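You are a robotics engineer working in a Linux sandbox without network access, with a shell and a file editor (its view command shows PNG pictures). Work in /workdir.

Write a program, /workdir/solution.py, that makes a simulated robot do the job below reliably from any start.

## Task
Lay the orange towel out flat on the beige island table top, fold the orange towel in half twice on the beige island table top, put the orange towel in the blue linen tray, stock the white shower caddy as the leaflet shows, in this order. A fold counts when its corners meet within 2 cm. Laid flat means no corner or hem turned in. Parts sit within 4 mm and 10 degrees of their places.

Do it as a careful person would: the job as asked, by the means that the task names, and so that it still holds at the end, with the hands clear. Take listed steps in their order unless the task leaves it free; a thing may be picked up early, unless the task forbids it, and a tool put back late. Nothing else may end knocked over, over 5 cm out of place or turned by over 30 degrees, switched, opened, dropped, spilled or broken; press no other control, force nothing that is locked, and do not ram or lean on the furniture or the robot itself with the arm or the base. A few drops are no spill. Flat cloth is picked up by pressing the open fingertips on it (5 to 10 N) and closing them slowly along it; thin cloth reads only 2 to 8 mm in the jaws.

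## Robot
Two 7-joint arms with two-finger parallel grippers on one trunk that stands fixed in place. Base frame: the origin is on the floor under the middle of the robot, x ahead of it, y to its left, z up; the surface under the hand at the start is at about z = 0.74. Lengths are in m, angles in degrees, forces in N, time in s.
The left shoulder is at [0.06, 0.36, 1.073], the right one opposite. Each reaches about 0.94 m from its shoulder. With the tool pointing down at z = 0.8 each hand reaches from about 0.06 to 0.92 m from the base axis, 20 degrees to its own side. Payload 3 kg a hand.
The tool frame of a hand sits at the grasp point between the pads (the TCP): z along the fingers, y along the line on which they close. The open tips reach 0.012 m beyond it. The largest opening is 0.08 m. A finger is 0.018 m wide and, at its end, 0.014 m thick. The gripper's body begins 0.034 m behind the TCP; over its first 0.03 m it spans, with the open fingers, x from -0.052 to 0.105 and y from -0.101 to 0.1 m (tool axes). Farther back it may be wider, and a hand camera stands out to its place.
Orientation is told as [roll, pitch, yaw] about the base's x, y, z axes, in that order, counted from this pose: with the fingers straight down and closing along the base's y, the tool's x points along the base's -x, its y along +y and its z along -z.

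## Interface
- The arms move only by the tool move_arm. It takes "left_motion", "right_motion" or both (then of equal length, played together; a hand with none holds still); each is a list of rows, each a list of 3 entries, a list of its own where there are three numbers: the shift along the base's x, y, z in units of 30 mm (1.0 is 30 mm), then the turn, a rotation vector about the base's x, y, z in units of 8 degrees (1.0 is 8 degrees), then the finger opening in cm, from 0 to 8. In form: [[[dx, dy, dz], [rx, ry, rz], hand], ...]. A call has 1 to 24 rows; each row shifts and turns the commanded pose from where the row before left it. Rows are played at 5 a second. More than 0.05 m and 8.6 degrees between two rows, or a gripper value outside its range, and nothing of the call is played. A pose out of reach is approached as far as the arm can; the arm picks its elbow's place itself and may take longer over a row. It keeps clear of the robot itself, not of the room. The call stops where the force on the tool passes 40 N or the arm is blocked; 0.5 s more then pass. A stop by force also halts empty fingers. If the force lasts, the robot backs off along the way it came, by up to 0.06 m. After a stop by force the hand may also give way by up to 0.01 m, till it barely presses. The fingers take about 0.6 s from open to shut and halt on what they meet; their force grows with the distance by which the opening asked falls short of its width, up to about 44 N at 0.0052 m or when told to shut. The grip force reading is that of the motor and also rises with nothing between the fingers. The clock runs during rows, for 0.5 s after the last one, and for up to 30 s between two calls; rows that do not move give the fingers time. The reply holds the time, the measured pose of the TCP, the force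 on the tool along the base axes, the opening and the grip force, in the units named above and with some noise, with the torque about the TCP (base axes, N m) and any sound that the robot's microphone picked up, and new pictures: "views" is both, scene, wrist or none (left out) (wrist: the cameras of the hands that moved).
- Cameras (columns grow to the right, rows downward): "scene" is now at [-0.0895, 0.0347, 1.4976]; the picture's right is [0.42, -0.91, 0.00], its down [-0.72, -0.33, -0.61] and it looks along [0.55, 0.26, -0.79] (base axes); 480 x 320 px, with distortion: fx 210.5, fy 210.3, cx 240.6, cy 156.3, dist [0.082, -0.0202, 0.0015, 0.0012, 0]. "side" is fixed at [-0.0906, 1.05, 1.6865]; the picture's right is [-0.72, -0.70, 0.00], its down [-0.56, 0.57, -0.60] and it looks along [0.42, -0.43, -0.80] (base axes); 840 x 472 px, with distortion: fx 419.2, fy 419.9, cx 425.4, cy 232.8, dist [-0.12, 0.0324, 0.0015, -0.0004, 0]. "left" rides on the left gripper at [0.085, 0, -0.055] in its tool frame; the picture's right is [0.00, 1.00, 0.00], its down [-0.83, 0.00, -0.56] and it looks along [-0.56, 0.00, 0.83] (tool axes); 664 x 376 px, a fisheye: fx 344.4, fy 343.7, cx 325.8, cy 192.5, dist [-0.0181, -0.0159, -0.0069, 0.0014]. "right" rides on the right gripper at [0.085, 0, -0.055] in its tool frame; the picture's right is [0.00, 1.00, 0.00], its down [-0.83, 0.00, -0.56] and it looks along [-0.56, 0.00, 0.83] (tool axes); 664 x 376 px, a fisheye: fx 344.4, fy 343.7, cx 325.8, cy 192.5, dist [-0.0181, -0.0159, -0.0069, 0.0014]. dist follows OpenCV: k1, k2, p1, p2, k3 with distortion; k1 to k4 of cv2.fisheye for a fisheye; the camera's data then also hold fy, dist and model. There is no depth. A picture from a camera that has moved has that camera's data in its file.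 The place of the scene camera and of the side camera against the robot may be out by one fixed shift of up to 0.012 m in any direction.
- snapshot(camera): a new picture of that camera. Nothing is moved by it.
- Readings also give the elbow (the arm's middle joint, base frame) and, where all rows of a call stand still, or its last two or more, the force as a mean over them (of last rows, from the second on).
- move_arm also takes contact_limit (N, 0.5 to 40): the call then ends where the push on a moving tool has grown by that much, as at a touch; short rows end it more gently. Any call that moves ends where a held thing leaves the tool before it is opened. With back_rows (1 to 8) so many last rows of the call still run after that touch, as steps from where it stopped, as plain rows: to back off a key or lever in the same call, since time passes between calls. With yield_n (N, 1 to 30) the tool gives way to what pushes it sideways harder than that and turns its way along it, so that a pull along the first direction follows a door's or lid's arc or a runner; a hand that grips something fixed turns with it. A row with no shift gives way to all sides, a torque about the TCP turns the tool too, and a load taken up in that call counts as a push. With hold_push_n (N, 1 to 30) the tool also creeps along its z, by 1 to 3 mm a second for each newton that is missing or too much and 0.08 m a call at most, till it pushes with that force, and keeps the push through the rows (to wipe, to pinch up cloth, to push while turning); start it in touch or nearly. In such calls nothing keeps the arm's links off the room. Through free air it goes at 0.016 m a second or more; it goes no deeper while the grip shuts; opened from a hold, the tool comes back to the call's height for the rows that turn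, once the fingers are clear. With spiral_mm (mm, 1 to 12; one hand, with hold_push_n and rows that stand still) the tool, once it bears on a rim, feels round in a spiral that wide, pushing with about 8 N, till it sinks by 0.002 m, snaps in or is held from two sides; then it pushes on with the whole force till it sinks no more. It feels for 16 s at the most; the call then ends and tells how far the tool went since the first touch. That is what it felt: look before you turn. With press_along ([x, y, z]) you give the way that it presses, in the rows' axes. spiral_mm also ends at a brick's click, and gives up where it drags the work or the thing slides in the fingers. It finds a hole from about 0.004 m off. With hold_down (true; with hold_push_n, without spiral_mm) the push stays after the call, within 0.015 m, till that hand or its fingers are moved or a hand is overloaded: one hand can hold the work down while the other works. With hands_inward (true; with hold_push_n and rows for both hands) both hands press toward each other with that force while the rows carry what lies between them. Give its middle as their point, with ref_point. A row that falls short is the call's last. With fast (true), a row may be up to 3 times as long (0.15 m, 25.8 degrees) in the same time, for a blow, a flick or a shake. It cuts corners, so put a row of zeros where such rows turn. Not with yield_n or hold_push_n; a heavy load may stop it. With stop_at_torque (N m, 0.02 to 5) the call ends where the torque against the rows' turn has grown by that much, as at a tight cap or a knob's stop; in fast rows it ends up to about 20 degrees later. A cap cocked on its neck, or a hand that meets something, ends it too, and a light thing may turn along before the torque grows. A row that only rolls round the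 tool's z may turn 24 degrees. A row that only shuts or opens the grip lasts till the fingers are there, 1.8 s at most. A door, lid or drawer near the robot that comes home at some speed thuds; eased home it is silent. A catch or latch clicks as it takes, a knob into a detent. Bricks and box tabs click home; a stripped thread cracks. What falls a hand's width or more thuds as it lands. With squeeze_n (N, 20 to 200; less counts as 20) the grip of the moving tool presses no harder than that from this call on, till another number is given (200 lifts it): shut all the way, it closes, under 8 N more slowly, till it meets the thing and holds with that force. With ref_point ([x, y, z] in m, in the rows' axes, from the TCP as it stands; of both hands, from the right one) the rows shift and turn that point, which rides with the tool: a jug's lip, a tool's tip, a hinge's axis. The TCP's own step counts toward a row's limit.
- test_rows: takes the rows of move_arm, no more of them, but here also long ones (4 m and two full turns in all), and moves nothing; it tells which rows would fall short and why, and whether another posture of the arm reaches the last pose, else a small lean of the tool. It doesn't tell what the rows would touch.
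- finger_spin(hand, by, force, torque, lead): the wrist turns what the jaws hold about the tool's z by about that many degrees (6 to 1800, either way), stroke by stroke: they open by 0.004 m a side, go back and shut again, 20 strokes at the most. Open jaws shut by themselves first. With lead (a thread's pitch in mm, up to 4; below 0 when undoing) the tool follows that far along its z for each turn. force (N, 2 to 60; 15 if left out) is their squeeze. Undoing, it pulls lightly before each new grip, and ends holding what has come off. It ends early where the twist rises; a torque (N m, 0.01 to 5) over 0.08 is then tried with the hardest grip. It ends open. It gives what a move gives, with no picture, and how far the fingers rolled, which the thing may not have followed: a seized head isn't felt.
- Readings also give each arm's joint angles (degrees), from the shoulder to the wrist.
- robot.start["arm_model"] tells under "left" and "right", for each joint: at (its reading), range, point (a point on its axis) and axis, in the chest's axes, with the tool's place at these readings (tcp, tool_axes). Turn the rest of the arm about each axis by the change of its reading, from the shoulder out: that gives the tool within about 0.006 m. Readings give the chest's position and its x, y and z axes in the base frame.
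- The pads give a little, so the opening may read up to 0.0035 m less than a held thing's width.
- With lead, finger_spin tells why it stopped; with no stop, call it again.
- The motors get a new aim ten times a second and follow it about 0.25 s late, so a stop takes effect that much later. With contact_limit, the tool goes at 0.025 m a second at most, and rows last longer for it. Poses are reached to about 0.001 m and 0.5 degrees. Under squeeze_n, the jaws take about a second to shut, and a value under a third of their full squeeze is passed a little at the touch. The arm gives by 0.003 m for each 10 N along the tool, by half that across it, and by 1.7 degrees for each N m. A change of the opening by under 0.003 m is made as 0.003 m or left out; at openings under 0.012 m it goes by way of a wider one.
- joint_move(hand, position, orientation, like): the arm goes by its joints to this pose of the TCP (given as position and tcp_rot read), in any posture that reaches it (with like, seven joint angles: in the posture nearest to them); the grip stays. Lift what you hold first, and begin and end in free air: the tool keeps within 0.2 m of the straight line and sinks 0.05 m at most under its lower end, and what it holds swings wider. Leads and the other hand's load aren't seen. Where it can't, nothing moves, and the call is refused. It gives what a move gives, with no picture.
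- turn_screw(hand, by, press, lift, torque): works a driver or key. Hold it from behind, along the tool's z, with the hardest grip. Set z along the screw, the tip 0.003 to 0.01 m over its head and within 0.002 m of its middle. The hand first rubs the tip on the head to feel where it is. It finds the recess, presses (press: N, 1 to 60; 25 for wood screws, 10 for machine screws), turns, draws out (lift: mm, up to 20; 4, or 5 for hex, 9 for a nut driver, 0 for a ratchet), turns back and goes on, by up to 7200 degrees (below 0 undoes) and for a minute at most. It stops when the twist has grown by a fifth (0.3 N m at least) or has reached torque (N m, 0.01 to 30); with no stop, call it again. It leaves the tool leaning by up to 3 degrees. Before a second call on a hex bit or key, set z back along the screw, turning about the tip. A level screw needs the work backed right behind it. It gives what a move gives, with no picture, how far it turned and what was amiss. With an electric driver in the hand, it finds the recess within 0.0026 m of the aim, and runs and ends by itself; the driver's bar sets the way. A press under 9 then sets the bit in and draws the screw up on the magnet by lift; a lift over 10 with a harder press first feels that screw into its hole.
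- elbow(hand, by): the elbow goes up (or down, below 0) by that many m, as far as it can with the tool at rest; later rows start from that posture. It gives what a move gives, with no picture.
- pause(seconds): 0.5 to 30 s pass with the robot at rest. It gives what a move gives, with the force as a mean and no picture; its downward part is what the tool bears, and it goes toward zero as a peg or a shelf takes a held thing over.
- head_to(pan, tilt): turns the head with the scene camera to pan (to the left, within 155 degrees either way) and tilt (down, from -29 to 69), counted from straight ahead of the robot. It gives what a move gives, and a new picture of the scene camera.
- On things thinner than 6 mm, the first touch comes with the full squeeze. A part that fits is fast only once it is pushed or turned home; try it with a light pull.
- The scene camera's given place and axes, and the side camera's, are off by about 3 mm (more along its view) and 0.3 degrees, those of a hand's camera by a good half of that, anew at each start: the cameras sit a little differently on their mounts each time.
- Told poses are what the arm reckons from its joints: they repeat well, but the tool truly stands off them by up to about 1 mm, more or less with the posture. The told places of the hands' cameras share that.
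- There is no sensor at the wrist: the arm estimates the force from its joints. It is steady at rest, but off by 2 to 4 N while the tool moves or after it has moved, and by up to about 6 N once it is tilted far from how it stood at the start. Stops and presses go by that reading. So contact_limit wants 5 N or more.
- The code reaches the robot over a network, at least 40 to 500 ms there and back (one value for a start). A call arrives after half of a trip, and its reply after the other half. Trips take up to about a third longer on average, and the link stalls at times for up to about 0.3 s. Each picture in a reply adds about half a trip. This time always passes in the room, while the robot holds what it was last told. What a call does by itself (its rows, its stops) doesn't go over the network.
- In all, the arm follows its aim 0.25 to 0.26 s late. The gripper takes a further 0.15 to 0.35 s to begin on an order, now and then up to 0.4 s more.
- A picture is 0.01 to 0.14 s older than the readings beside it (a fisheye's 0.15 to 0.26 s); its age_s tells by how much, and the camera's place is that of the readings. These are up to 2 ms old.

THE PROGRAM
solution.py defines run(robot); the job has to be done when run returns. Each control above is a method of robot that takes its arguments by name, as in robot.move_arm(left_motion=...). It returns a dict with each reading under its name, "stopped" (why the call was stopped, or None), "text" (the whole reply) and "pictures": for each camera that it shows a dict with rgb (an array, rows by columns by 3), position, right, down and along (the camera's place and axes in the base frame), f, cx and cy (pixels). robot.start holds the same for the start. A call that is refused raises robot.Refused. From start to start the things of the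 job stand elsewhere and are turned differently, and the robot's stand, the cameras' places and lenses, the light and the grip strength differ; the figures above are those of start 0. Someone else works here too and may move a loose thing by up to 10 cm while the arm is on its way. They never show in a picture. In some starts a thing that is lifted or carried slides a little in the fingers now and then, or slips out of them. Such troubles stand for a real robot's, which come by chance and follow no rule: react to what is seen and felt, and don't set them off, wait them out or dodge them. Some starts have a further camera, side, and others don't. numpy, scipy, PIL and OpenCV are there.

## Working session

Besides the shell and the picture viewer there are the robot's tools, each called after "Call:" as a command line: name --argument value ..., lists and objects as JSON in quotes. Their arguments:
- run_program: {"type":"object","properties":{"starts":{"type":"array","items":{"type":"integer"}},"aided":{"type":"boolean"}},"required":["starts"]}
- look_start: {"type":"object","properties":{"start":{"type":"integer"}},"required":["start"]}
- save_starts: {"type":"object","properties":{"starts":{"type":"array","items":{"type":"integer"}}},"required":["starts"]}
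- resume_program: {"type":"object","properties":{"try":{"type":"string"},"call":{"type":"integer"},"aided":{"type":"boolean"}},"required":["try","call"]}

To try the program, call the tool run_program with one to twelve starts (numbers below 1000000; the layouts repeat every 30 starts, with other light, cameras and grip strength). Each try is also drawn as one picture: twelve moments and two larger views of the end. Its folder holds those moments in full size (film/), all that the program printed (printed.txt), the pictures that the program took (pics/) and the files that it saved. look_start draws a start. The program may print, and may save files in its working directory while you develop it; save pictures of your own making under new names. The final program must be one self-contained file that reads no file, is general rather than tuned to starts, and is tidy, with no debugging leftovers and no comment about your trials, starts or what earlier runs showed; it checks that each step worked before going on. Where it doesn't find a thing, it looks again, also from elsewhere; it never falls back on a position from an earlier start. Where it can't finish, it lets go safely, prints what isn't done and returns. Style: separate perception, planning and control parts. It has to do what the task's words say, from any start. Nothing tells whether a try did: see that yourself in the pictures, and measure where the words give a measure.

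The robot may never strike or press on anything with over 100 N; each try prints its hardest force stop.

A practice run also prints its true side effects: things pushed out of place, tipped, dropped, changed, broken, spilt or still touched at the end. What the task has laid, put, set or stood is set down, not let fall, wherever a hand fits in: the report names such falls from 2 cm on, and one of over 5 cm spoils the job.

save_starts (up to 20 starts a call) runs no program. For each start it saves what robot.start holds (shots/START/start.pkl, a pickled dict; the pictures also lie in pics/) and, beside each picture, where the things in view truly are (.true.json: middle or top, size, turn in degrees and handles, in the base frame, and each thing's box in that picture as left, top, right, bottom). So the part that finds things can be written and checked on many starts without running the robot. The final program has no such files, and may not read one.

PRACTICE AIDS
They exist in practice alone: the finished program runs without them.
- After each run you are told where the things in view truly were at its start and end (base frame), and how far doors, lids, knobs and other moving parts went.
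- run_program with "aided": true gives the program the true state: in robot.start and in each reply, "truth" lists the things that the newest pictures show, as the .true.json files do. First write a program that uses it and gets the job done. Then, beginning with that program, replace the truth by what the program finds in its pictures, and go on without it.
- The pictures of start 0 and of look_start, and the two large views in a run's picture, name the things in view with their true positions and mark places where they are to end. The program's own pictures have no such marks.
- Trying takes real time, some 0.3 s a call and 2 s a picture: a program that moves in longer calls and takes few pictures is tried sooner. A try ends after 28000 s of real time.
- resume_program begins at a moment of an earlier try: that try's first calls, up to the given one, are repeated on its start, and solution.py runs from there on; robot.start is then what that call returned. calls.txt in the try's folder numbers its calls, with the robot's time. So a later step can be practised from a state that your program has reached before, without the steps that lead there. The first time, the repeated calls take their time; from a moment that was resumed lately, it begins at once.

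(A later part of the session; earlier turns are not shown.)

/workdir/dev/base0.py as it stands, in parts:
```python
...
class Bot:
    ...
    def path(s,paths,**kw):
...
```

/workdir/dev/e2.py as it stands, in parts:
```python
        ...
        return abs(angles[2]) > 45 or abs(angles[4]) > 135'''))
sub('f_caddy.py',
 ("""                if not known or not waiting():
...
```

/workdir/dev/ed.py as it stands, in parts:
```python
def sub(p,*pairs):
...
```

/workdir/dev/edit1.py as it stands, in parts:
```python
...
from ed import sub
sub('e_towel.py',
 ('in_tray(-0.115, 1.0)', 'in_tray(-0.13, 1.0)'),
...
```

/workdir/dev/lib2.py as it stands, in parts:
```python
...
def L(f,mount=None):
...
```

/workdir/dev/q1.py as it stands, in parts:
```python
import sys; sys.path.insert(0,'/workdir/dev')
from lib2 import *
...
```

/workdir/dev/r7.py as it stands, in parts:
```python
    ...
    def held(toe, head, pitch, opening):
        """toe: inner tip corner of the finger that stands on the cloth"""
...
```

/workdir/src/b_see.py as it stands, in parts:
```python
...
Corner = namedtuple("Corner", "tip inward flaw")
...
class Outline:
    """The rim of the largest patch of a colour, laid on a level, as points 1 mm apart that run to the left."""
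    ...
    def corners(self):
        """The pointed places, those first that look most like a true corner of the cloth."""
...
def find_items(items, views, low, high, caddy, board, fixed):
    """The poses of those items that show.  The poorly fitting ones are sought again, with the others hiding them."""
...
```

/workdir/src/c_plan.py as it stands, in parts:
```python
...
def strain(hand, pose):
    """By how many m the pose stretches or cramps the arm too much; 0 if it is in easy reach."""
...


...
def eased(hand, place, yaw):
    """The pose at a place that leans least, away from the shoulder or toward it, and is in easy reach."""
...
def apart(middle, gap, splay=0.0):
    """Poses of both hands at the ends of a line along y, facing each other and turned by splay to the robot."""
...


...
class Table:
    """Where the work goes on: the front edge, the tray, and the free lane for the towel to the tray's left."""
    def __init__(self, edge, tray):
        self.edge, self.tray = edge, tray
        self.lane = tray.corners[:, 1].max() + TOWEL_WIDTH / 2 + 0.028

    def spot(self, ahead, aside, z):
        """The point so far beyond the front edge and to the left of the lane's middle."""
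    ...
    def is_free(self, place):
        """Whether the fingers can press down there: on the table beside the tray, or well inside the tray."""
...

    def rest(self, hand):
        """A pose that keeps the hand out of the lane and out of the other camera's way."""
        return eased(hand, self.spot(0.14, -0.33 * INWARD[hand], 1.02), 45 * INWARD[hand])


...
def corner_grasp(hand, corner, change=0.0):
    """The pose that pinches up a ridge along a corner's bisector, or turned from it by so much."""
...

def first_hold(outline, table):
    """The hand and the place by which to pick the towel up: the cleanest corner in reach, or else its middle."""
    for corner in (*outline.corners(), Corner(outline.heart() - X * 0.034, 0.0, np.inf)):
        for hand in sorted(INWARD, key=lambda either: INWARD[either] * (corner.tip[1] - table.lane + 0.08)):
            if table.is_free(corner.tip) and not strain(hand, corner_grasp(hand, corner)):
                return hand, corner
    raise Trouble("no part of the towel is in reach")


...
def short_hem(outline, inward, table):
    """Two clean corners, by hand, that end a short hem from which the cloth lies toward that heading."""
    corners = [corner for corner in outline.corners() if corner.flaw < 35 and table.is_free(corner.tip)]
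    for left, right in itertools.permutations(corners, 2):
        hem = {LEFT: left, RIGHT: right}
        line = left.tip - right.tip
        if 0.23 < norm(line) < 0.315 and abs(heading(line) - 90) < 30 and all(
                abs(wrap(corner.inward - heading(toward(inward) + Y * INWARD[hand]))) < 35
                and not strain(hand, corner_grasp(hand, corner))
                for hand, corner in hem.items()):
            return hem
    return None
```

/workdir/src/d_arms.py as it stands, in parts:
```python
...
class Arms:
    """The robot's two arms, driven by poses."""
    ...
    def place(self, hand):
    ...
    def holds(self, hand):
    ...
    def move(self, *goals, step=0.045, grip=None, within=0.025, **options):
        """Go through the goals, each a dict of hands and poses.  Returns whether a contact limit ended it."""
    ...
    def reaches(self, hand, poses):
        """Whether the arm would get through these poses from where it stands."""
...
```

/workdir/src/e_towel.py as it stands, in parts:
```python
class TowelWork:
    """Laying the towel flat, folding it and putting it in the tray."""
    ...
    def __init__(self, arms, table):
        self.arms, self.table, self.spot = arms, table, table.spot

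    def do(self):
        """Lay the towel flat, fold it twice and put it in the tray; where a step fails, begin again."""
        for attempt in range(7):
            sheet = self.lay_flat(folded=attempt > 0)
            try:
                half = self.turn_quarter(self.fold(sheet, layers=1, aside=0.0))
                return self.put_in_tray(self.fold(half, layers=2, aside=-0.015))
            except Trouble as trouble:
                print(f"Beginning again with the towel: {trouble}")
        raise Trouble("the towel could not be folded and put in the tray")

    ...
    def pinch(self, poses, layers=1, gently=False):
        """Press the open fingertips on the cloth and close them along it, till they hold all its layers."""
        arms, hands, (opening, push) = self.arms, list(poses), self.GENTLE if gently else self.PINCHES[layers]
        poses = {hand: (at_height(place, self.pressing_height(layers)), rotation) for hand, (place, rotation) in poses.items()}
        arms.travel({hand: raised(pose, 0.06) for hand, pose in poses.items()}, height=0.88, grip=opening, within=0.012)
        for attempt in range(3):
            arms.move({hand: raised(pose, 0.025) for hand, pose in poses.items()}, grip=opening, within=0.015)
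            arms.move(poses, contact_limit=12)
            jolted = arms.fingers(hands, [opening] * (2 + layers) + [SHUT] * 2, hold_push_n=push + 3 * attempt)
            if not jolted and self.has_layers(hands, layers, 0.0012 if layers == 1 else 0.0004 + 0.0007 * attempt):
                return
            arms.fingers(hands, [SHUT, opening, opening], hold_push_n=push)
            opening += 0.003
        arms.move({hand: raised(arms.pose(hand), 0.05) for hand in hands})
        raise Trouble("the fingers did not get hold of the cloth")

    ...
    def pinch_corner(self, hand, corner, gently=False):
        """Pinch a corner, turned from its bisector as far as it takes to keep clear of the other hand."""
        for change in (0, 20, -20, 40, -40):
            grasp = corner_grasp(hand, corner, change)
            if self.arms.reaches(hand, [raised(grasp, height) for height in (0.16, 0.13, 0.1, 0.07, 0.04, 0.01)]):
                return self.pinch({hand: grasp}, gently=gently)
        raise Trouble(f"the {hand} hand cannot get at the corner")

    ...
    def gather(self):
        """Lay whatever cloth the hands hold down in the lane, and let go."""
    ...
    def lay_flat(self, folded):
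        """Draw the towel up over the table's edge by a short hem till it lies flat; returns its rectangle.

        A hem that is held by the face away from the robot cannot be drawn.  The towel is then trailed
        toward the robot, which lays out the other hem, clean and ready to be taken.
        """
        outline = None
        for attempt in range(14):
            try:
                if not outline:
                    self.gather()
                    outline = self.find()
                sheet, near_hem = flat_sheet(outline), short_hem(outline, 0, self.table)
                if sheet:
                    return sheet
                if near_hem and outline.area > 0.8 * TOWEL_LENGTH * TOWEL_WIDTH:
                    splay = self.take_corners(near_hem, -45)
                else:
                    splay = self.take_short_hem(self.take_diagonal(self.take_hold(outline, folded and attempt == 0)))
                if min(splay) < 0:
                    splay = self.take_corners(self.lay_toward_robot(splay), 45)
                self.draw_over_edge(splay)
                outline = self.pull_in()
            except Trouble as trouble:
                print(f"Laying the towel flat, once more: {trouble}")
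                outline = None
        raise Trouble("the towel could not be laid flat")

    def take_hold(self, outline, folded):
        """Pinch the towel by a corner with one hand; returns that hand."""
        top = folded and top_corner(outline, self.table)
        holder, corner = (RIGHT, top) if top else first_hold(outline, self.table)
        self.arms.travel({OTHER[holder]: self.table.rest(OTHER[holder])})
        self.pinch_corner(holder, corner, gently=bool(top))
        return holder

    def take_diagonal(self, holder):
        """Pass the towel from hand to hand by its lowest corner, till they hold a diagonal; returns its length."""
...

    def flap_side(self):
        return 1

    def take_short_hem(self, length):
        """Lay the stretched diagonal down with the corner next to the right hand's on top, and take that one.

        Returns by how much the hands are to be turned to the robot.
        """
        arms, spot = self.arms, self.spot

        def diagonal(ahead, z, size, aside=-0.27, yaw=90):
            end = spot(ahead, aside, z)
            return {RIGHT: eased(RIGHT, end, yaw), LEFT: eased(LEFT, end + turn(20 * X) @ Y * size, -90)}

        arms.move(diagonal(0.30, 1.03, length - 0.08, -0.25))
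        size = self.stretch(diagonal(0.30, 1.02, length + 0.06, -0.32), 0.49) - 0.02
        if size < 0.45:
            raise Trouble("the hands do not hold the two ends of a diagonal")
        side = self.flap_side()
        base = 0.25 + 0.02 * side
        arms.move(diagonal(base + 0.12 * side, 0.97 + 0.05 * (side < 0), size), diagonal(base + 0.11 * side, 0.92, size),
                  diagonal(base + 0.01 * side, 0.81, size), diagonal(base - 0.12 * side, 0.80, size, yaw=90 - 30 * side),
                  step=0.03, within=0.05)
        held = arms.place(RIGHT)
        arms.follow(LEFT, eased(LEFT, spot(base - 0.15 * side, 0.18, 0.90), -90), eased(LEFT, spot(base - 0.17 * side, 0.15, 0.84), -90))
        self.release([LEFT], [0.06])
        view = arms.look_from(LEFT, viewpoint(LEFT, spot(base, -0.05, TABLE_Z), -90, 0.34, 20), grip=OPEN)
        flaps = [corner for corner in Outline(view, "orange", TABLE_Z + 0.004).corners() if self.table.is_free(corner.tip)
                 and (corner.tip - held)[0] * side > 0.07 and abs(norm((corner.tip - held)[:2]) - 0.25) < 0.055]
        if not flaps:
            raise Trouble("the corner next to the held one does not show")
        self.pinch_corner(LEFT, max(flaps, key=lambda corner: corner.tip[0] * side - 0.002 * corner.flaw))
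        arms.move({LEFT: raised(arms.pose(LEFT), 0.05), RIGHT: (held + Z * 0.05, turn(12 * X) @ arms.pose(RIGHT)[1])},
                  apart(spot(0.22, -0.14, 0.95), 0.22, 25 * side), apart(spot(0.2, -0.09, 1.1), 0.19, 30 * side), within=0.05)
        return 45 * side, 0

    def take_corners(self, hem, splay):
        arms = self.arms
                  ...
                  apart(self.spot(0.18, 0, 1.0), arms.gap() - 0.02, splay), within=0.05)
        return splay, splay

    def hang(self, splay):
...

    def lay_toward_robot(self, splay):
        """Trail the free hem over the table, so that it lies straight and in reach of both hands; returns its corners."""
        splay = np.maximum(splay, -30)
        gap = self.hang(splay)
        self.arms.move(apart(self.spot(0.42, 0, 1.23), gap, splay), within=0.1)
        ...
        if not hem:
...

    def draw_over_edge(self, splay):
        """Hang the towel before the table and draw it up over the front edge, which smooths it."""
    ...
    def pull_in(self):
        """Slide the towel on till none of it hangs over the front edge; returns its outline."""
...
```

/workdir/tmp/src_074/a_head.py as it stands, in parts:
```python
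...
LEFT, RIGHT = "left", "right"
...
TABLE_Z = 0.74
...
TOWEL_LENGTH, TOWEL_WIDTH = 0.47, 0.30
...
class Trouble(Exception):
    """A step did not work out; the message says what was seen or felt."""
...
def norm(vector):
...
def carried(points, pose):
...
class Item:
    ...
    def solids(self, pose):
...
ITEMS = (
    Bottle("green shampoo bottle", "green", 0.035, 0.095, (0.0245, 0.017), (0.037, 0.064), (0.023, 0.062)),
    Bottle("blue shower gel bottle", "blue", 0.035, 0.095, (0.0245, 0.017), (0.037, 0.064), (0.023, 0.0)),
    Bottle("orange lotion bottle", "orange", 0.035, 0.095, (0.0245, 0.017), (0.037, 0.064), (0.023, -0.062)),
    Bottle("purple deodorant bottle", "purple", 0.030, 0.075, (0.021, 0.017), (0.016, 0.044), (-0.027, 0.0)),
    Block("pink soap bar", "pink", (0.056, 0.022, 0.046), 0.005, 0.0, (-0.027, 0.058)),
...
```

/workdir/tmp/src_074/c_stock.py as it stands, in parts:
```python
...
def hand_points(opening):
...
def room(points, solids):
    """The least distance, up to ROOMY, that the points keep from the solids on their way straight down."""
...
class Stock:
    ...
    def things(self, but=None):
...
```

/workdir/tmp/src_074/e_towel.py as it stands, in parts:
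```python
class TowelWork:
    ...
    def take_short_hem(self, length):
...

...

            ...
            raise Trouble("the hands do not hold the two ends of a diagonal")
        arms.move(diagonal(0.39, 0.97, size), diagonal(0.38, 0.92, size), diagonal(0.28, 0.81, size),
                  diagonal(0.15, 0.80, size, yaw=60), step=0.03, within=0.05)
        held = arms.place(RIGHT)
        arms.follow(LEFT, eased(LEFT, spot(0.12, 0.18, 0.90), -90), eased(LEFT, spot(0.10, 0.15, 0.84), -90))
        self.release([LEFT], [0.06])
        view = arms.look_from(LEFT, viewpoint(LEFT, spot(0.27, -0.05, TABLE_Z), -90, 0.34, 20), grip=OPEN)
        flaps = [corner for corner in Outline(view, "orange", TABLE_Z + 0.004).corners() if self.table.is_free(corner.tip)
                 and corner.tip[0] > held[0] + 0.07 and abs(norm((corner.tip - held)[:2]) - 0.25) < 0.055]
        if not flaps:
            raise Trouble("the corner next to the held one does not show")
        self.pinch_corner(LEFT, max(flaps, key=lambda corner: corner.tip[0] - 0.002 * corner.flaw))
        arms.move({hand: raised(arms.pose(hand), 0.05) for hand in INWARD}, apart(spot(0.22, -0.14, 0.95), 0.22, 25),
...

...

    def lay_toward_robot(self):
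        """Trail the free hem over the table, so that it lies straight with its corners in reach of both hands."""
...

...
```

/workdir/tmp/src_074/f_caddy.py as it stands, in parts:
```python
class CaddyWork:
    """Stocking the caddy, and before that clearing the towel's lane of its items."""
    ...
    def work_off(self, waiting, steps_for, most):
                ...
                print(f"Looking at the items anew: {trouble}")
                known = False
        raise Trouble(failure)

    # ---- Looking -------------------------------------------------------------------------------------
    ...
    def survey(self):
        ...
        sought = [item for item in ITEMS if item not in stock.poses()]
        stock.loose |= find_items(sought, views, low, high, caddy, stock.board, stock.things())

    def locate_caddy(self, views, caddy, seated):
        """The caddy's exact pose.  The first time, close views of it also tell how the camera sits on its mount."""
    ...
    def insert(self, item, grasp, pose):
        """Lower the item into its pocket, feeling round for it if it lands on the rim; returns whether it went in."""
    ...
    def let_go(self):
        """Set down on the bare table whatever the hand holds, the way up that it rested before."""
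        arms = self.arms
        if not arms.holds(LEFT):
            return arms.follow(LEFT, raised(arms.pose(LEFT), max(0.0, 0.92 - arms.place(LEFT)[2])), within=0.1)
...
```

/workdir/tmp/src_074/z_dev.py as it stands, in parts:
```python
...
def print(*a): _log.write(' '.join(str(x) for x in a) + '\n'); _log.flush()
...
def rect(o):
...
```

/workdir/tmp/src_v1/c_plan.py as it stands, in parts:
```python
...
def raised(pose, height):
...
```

```bash
cd /workdir; cat > /tmp/ed1.py <<'E'
import sys; sys.path.insert(0,'/workdir/dev')
from ed import sub
sub('e_towel.py',
('''    def flap_side(self):
        return 1

''',''),
('''        """Lay the stretched diagonal down with the corner next to the right hand's on top, and take that one.

        Returns by how much the hands are to be turned to the robot.
        """
''','''        """Lay the stretched diagonal down so that the free corners spread out, and take the one next to the right hand's."""
'''),
(('        side = self.flap_side()','        held = arms.place(RIGHT)'),
'''        arms.move(diagonal(0.39, 0.97, size), diagonal(0.38, 0.92, size), diagonal(0.28, 0.81, size),
                  diagonal(0.15, 0.80, size, yaw=60), step=0.03, within=0.05)
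'''),
('eased(LEFT, spot(base - 0.15 * side, 0.18, 0.90), -90), eased(LEFT, spot(base - 0.17 * side, 0.15, 0.84), -90)','eased(LEFT, spot(0.12, 0.18, 0.90), -90), eased(LEFT, spot(0.10, 0.15, 0.84), -90)'),
('spot(base, -0.05, TABLE_Z)','spot(0.27, -0.05, TABLE_Z)'),
('(corner.tip - held)[0] * side > 0.07','corner.tip[0] > held[0] + 0.07'),
('corner.tip[0] * side - 0.002','corner.tip[0] - 0.002'),
('0.22, 25 * side), apart(spot(0.2, -0.09, 1.1), 0.19, 30 * side), within=0.05)\n        return 45 * side, 0\n','0.22, 25), apart(spot(0.2, -0.09, 1.1), 0.19, 30), within=0.05)\n'),
('        return splay, splay\n',''),
(('                if near_hem and outline.area','                outline = self.pull_in()'),
'''                if near_hem and outline.area > 0.65 * TOWEL_LENGTH * TOWEL_WIDTH:
                    self.take_corners(near_hem, -45)
                    self.take_corners(self.lay_toward_robot(), 45)
                    self.draw_over_edge(45)
                else:
                    self.take_short_hem(self.take_diagonal(self.take_hold(outline, folded and attempt == 0)))
                    self.draw_over_edge((45, 0))
'''),
('''        A hem that is held by the face away from the robot cannot be drawn.  The towel is then trailed
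        toward the robot, which lays out the other hem, clean and ready to be taken.
''','''        Where it comes out with a far corner tucked in, it is taken by its near hem and trailed toward
        the robot, which lays out the far hem, clean and ready to be drawn once more.
'''),
('def lay_toward_robot(self, splay):','def lay_toward_robot(self):'),
('        splay = np.maximum(splay, -30)\n','        splay = -30\n'),
('''        for attempt in range(3):
            arms.move({hand: raised(pose, 0.025)''','''        for attempt in range(4 - layers):
            arms.move({hand: raised(pose, 0.025)'''),
('0.0004 + 0.0007 * attempt','0.0004 - 0.0014 * attempt'),
('''            if self.arms.reaches(hand, [raised(grasp, height) for height in (0.16, 0.13, 0.1, 0.07, 0.04, 0.01)]):
''','''            way_down = [raised(grasp, height) for height in (0.16, 0.13, 0.1, 0.07, 0.04, 0.01)]
            if self.table.has_room(grasp) and self.arms.reaches(hand, way_down):
'''),
)
sub('c_plan.py',
('''        self.lane = tray.corners[:, 1].max() + TOWEL_WIDTH / 2 + 0.028
''','''        self.lane = tray.corners[:, 1].max() + TOWEL_WIDTH / 2 + 0.028
        self.things = []  # the solids of the caddy and its items, once they are known
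'''),
('''    def rest(self, hand):''','''    def has_room(self, pose):
        """Whether a hand gets down to the pose without coming near the caddy or an item."""
        return room(carried(hand_points(0.06), pose), self.things) > 0.006

    def can_pinch(self, hand, corner):
        grasp = corner_grasp(hand, corner)
        return self.is_free(corner.tip) and strain(hand, grasp) < 0.004 and self.has_room(grasp)

    def rest(self, hand):'''),
('if table.is_free(corner.tip) and not strain(hand, corner_grasp(hand, corner)):','if table.can_pinch(hand, corner):'),
('if corner.flaw < 35 and table.is_free(corner.tip)]','if corner.flaw < 35]'),
('''< 35
                and not strain(hand, corner_grasp(hand, corner))
''','''< 35 and table.can_pinch(hand, corner)
'''),
)
sub('f_caddy.py',
('''        stock.loose |= find_items(sought, views, low, high, caddy, stock.board, stock.things())
''','''        stock.loose |= find_items(sought, views, low, high, caddy, stock.board, stock.things())
        self.table.things = stock.things()
'''))
E
python /tmp/ed1.py; cat dev/ed.py; ./mk.sh final; python dev/undef.py; sed -n '/def take_short_hem/,/def take_corners/p;/def lay_flat/,/def take_hold/p' src/e_towel.py
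```

```text
def sub(p,*pairs):
    p='/workdir/src/'+p; s=open(p).read()
    for a,b in pairs:
        if isinstance(a,tuple):
            assert s.count(a[0])==1,(a[0],s.count(a[0]))
            i=s.index(a[0]); j=s.index(a[1],i+1) if a[1] else len(s); s=s[:i]+b+s[j:]
        else:
            assert s.count(a)==1,(a,s.count(a)); s=s.replace(a,b)
    open(p,'w').write(s)
2159 solution.py
unused ['run']
    def lay_flat(self, folded):
        """Draw the towel up over the table's edge by a short hem till it lies flat; returns its rectangle.

        Where it comes out with a far corner tucked in, it is taken by its near hem and trailed toward
        the robot, which lays out the far hem, clean and ready to be drawn once more.
        """
        outline = None
        for attempt in range(14):
            try:
                if not outline:
                    self.gather()
                    outline = self.find()
                sheet, near_hem = flat_sheet(outline), short_hem(outline, 0, self.table)
                if sheet:
                    return sheet
                if near_hem and outline.area > 0.65 * TOWEL_LENGTH * TOWEL_WIDTH:
                    self.take_corners(near_hem, -45)
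                    self.take_corners(self.lay_toward_robot(), 45)
                    self.draw_over_edge(45)
                else:
                    self.take_short_hem(self.take_diagonal(self.take_hold(outline, folded and attempt == 0)))
                    self.draw_over_edge((45, 0))
                outline = self.pull_in()
            except Trouble as trouble:
                print(f"Laying the towel flat, once more: {trouble}")
                outline = None
        raise Trouble("the towel could not be laid flat")

    def take_hold(self, outline, folded):
    def take_short_hem(self, length):
        """Lay the stretched diagonal down so that the free corners spread out, and take the one next to the right hand's."""
        arms, spot = self.arms, self.spot

        def diagonal(ahead, z, size, aside=-0.27, yaw=90):
            end = spot(ahead, aside, z)
            return {RIGHT: eased(RIGHT, end, yaw), LEFT: eased(LEFT, end + turn(20 * X) @ Y * size, -90)}

        arms.move(diagonal(0.30, 1.03, length - 0.08, -0.25))
        size = self.stretch(diagonal(0.30, 1.02, length + 0.06, -0.32), 0.49) - 0.02
        if size < 0.45:
            raise Trouble("the hands do not hold the two ends of a diagonal")
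        arms.move(diagonal(0.39, 0.97, size), diagonal(0.38, 0.92, size), diagonal(0.28, 0.81, size),
                  diagonal(0.15, 0.80, size, yaw=60), step=0.03, within=0.05)
        held = arms.place(RIGHT)
        arms.follow(LEFT, eased(LEFT, spot(0.12, 0.18, 0.90), -90), eased(LEFT, spot(0.10, 0.15, 0.84), -90))
        self.release([LEFT], [0.06])
        view = arms.look_from(LEFT, viewpoint(LEFT, spot(0.27, -0.05, TABLE_Z), -90, 0.34, 20), grip=OPEN)
        flaps = [corner for corner in Outline(view, "orange", TABLE_Z + 0.004).corners() if self.table.is_free(corner.tip)
                 and corner.tip[0] > held[0] + 0.07 and abs(norm((corner.tip - held)[:2]) - 0.25) < 0.055]
        if not flaps:
            raise Trouble("the corner next to the held one does not show")
        self.pinch_corner(LEFT, max(flaps, key=lambda corner: corner.tip[0] - 0.002 * corner.flaw))
        arms.move({LEFT: raised(arms.pose(LEFT), 0.05), RIGHT: (held + Z * 0.05, turn(12 * X) @ arms.pose(RIGHT)[1])},
                  apart(spot(0.22, -0.14, 0.95), 0.22, 25), apart(spot(0.2, -0.09, 1.1), 0.19, 30), within=0.05)

    def take_corners(self, hem, splay):
```

```bash
cd /workdir; cat > /tmp/ed2.py <<'E'
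import sys; sys.path.insert(0,'/workdir/dev')
from ed import sub
sub('e_towel.py',
('''        self.arms, self.table, self.spot = arms, table, table.spot
''','''        self.arms, self.table, self.spot = arms, table, table.spot
        self.tried = []  # where the towel has been picked up before
'''),
('''first_hold(outline, self.table)
''','''first_hold(outline, self.table, self.tried[-3:])
        self.tried.append(corner.tip)
'''),
('''        raise Trouble("the towel could not be folded''','''        self.gather()
        raise Trouble("the towel could not be folded'''),
('''        raise Trouble("the towel could not be laid''','''        self.gather()
        raise Trouble("the towel could not be laid'''),
)
sub('c_plan.py',
('''def first_hold(outline, table):
    """The hand and the place by which to pick the towel up: the cleanest corner in reach, or else its middle."""
    for corner in (*outline.corners(), Corner(''','''def first_hold(outline, table, tried):
    """The hand and the place by which to pick the towel up: the cleanest corner not yet tried, or else its middle."""
    fresh = [corner for corner in outline.corners() if all(norm(corner.tip - tip) > 0.01 for tip in tried)]
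    for corner in (*fresh, Corner('''))
sub('f_caddy.py',
('''                known = False
        raise Trouble(failure)''','''                known = False
        self.let_go()
        raise Trouble(failure)'''),
('if not arms.holds(LEFT):','if not (arms.holds(LEFT) and self.way_back):'))
E
python /tmp/ed2.py; cat > dev/full2.py <<'E'
_look = TowelWork.look
def look(self, *a, **k):
    o = _look(self, *a, **k); rect(o); print('CORNERS', [(c.tip[:2].round(3).tolist(), round(c.inward), round(c.flaw)) for c in o.corners()]); return o
TowelWork.look = look
class Enough(Exception): pass
LIMIT=[1e9]
_mv = Arms.move
def mv(self, *a, **k):
    if SPY[0].last['time'] > LIMIT[0]: LIMIT[0] = 1e9; raise Enough()
    return _mv(self, *a, **k)
Arms.move = mv
_do = TowelWork.do
def tdo(self):
    LIMIT[0] = 860
    try: return _do(self)
    except Enough:
        self.gather(); raise Trouble('GUARD towel')
TowelWork.do = tdo
_cdo = CaddyWork.do
def cdo(self):
    LIMIT[0] = 1200
    try: return _cdo(self)
    except Enough: raise Trouble('GUARD caddy')
CaddyWork.do = cdo
E
./mk.sh full2; cat > dev/q2.py <<'E'
import sys; sys.path.insert(0,'/workdir/dev')
from lib2 import *
LEFT
d='/workdir/runs/076_start330'; v,t=L(glob.glob(f'{d}/snap_090_*')[0]); o=Outline(v,'orange',0.744)
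class T: corners=np.array([[0.3,-0.1,0.775],[0.65,0.123,0.775]]); middle=np.array([0.49,0.015,0.775]); rotation=np.eye(3)
tb=Table(0.285,T); print(short_hem(o,0,tb)); tb.things=ITEMS[0].solids((np.array([0.35,0.58,0.8]),np.eye(3))); print(short_hem(o,0,tb)); tb.things=ITEMS[0].solids((np.array([0.37,0.53,0.8]),np.eye(3))); print(short_hem(o,0,tb), first_hold(o,tb,[]))
E
python dev/q2.py
```

```text
2276 solution.py
{'left': Corner(tip=array([0.306, 0.452, 0.744]), inward=-46.099771843204685, flaw=np.float64(4.192073414061568)), 'right': Corner(tip=array([0.301, 0.163, 0.744]), inward=44.319257340340286, flaw=np.float64(6.643917659383234))}
{'left': Corner(tip=array([0.306, 0.452, 0.744]), inward=-46.099771843204685, flaw=np.float64(4.192073414061568)), 'right': Corner(tip=array([0.301, 0.163, 0.744]), inward=44.319257340340286, flaw=np.float64(6.643917659383234))}
{'left': Corner(tip=array([0.306, 0.452, 0.744]), inward=-46.099771843204685, flaw=np.float64(4.192073414061568)), 'right': Corner(tip=array([0.301, 0.163, 0.744]), inward=44.319257340340286, flaw=np.float64(6.643917659383234))} ('left', Corner(tip=array([0.306, 0.452, 0.744]), inward=-46.099771843204685, flaw=np.float64(4.192073414061568)))
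```

```bash
cd /workdir; sed -i 's/0.37,0.53,0.8/0.385,0.5,0.8/' dev/q2.py; python dev/q2.py | tail -1
```

```text
None ('right', Corner(tip=array([0.306, 0.452, 0.744]), inward=-46.099771843204685, flaw=np.float64(4.192073414061568)))
```

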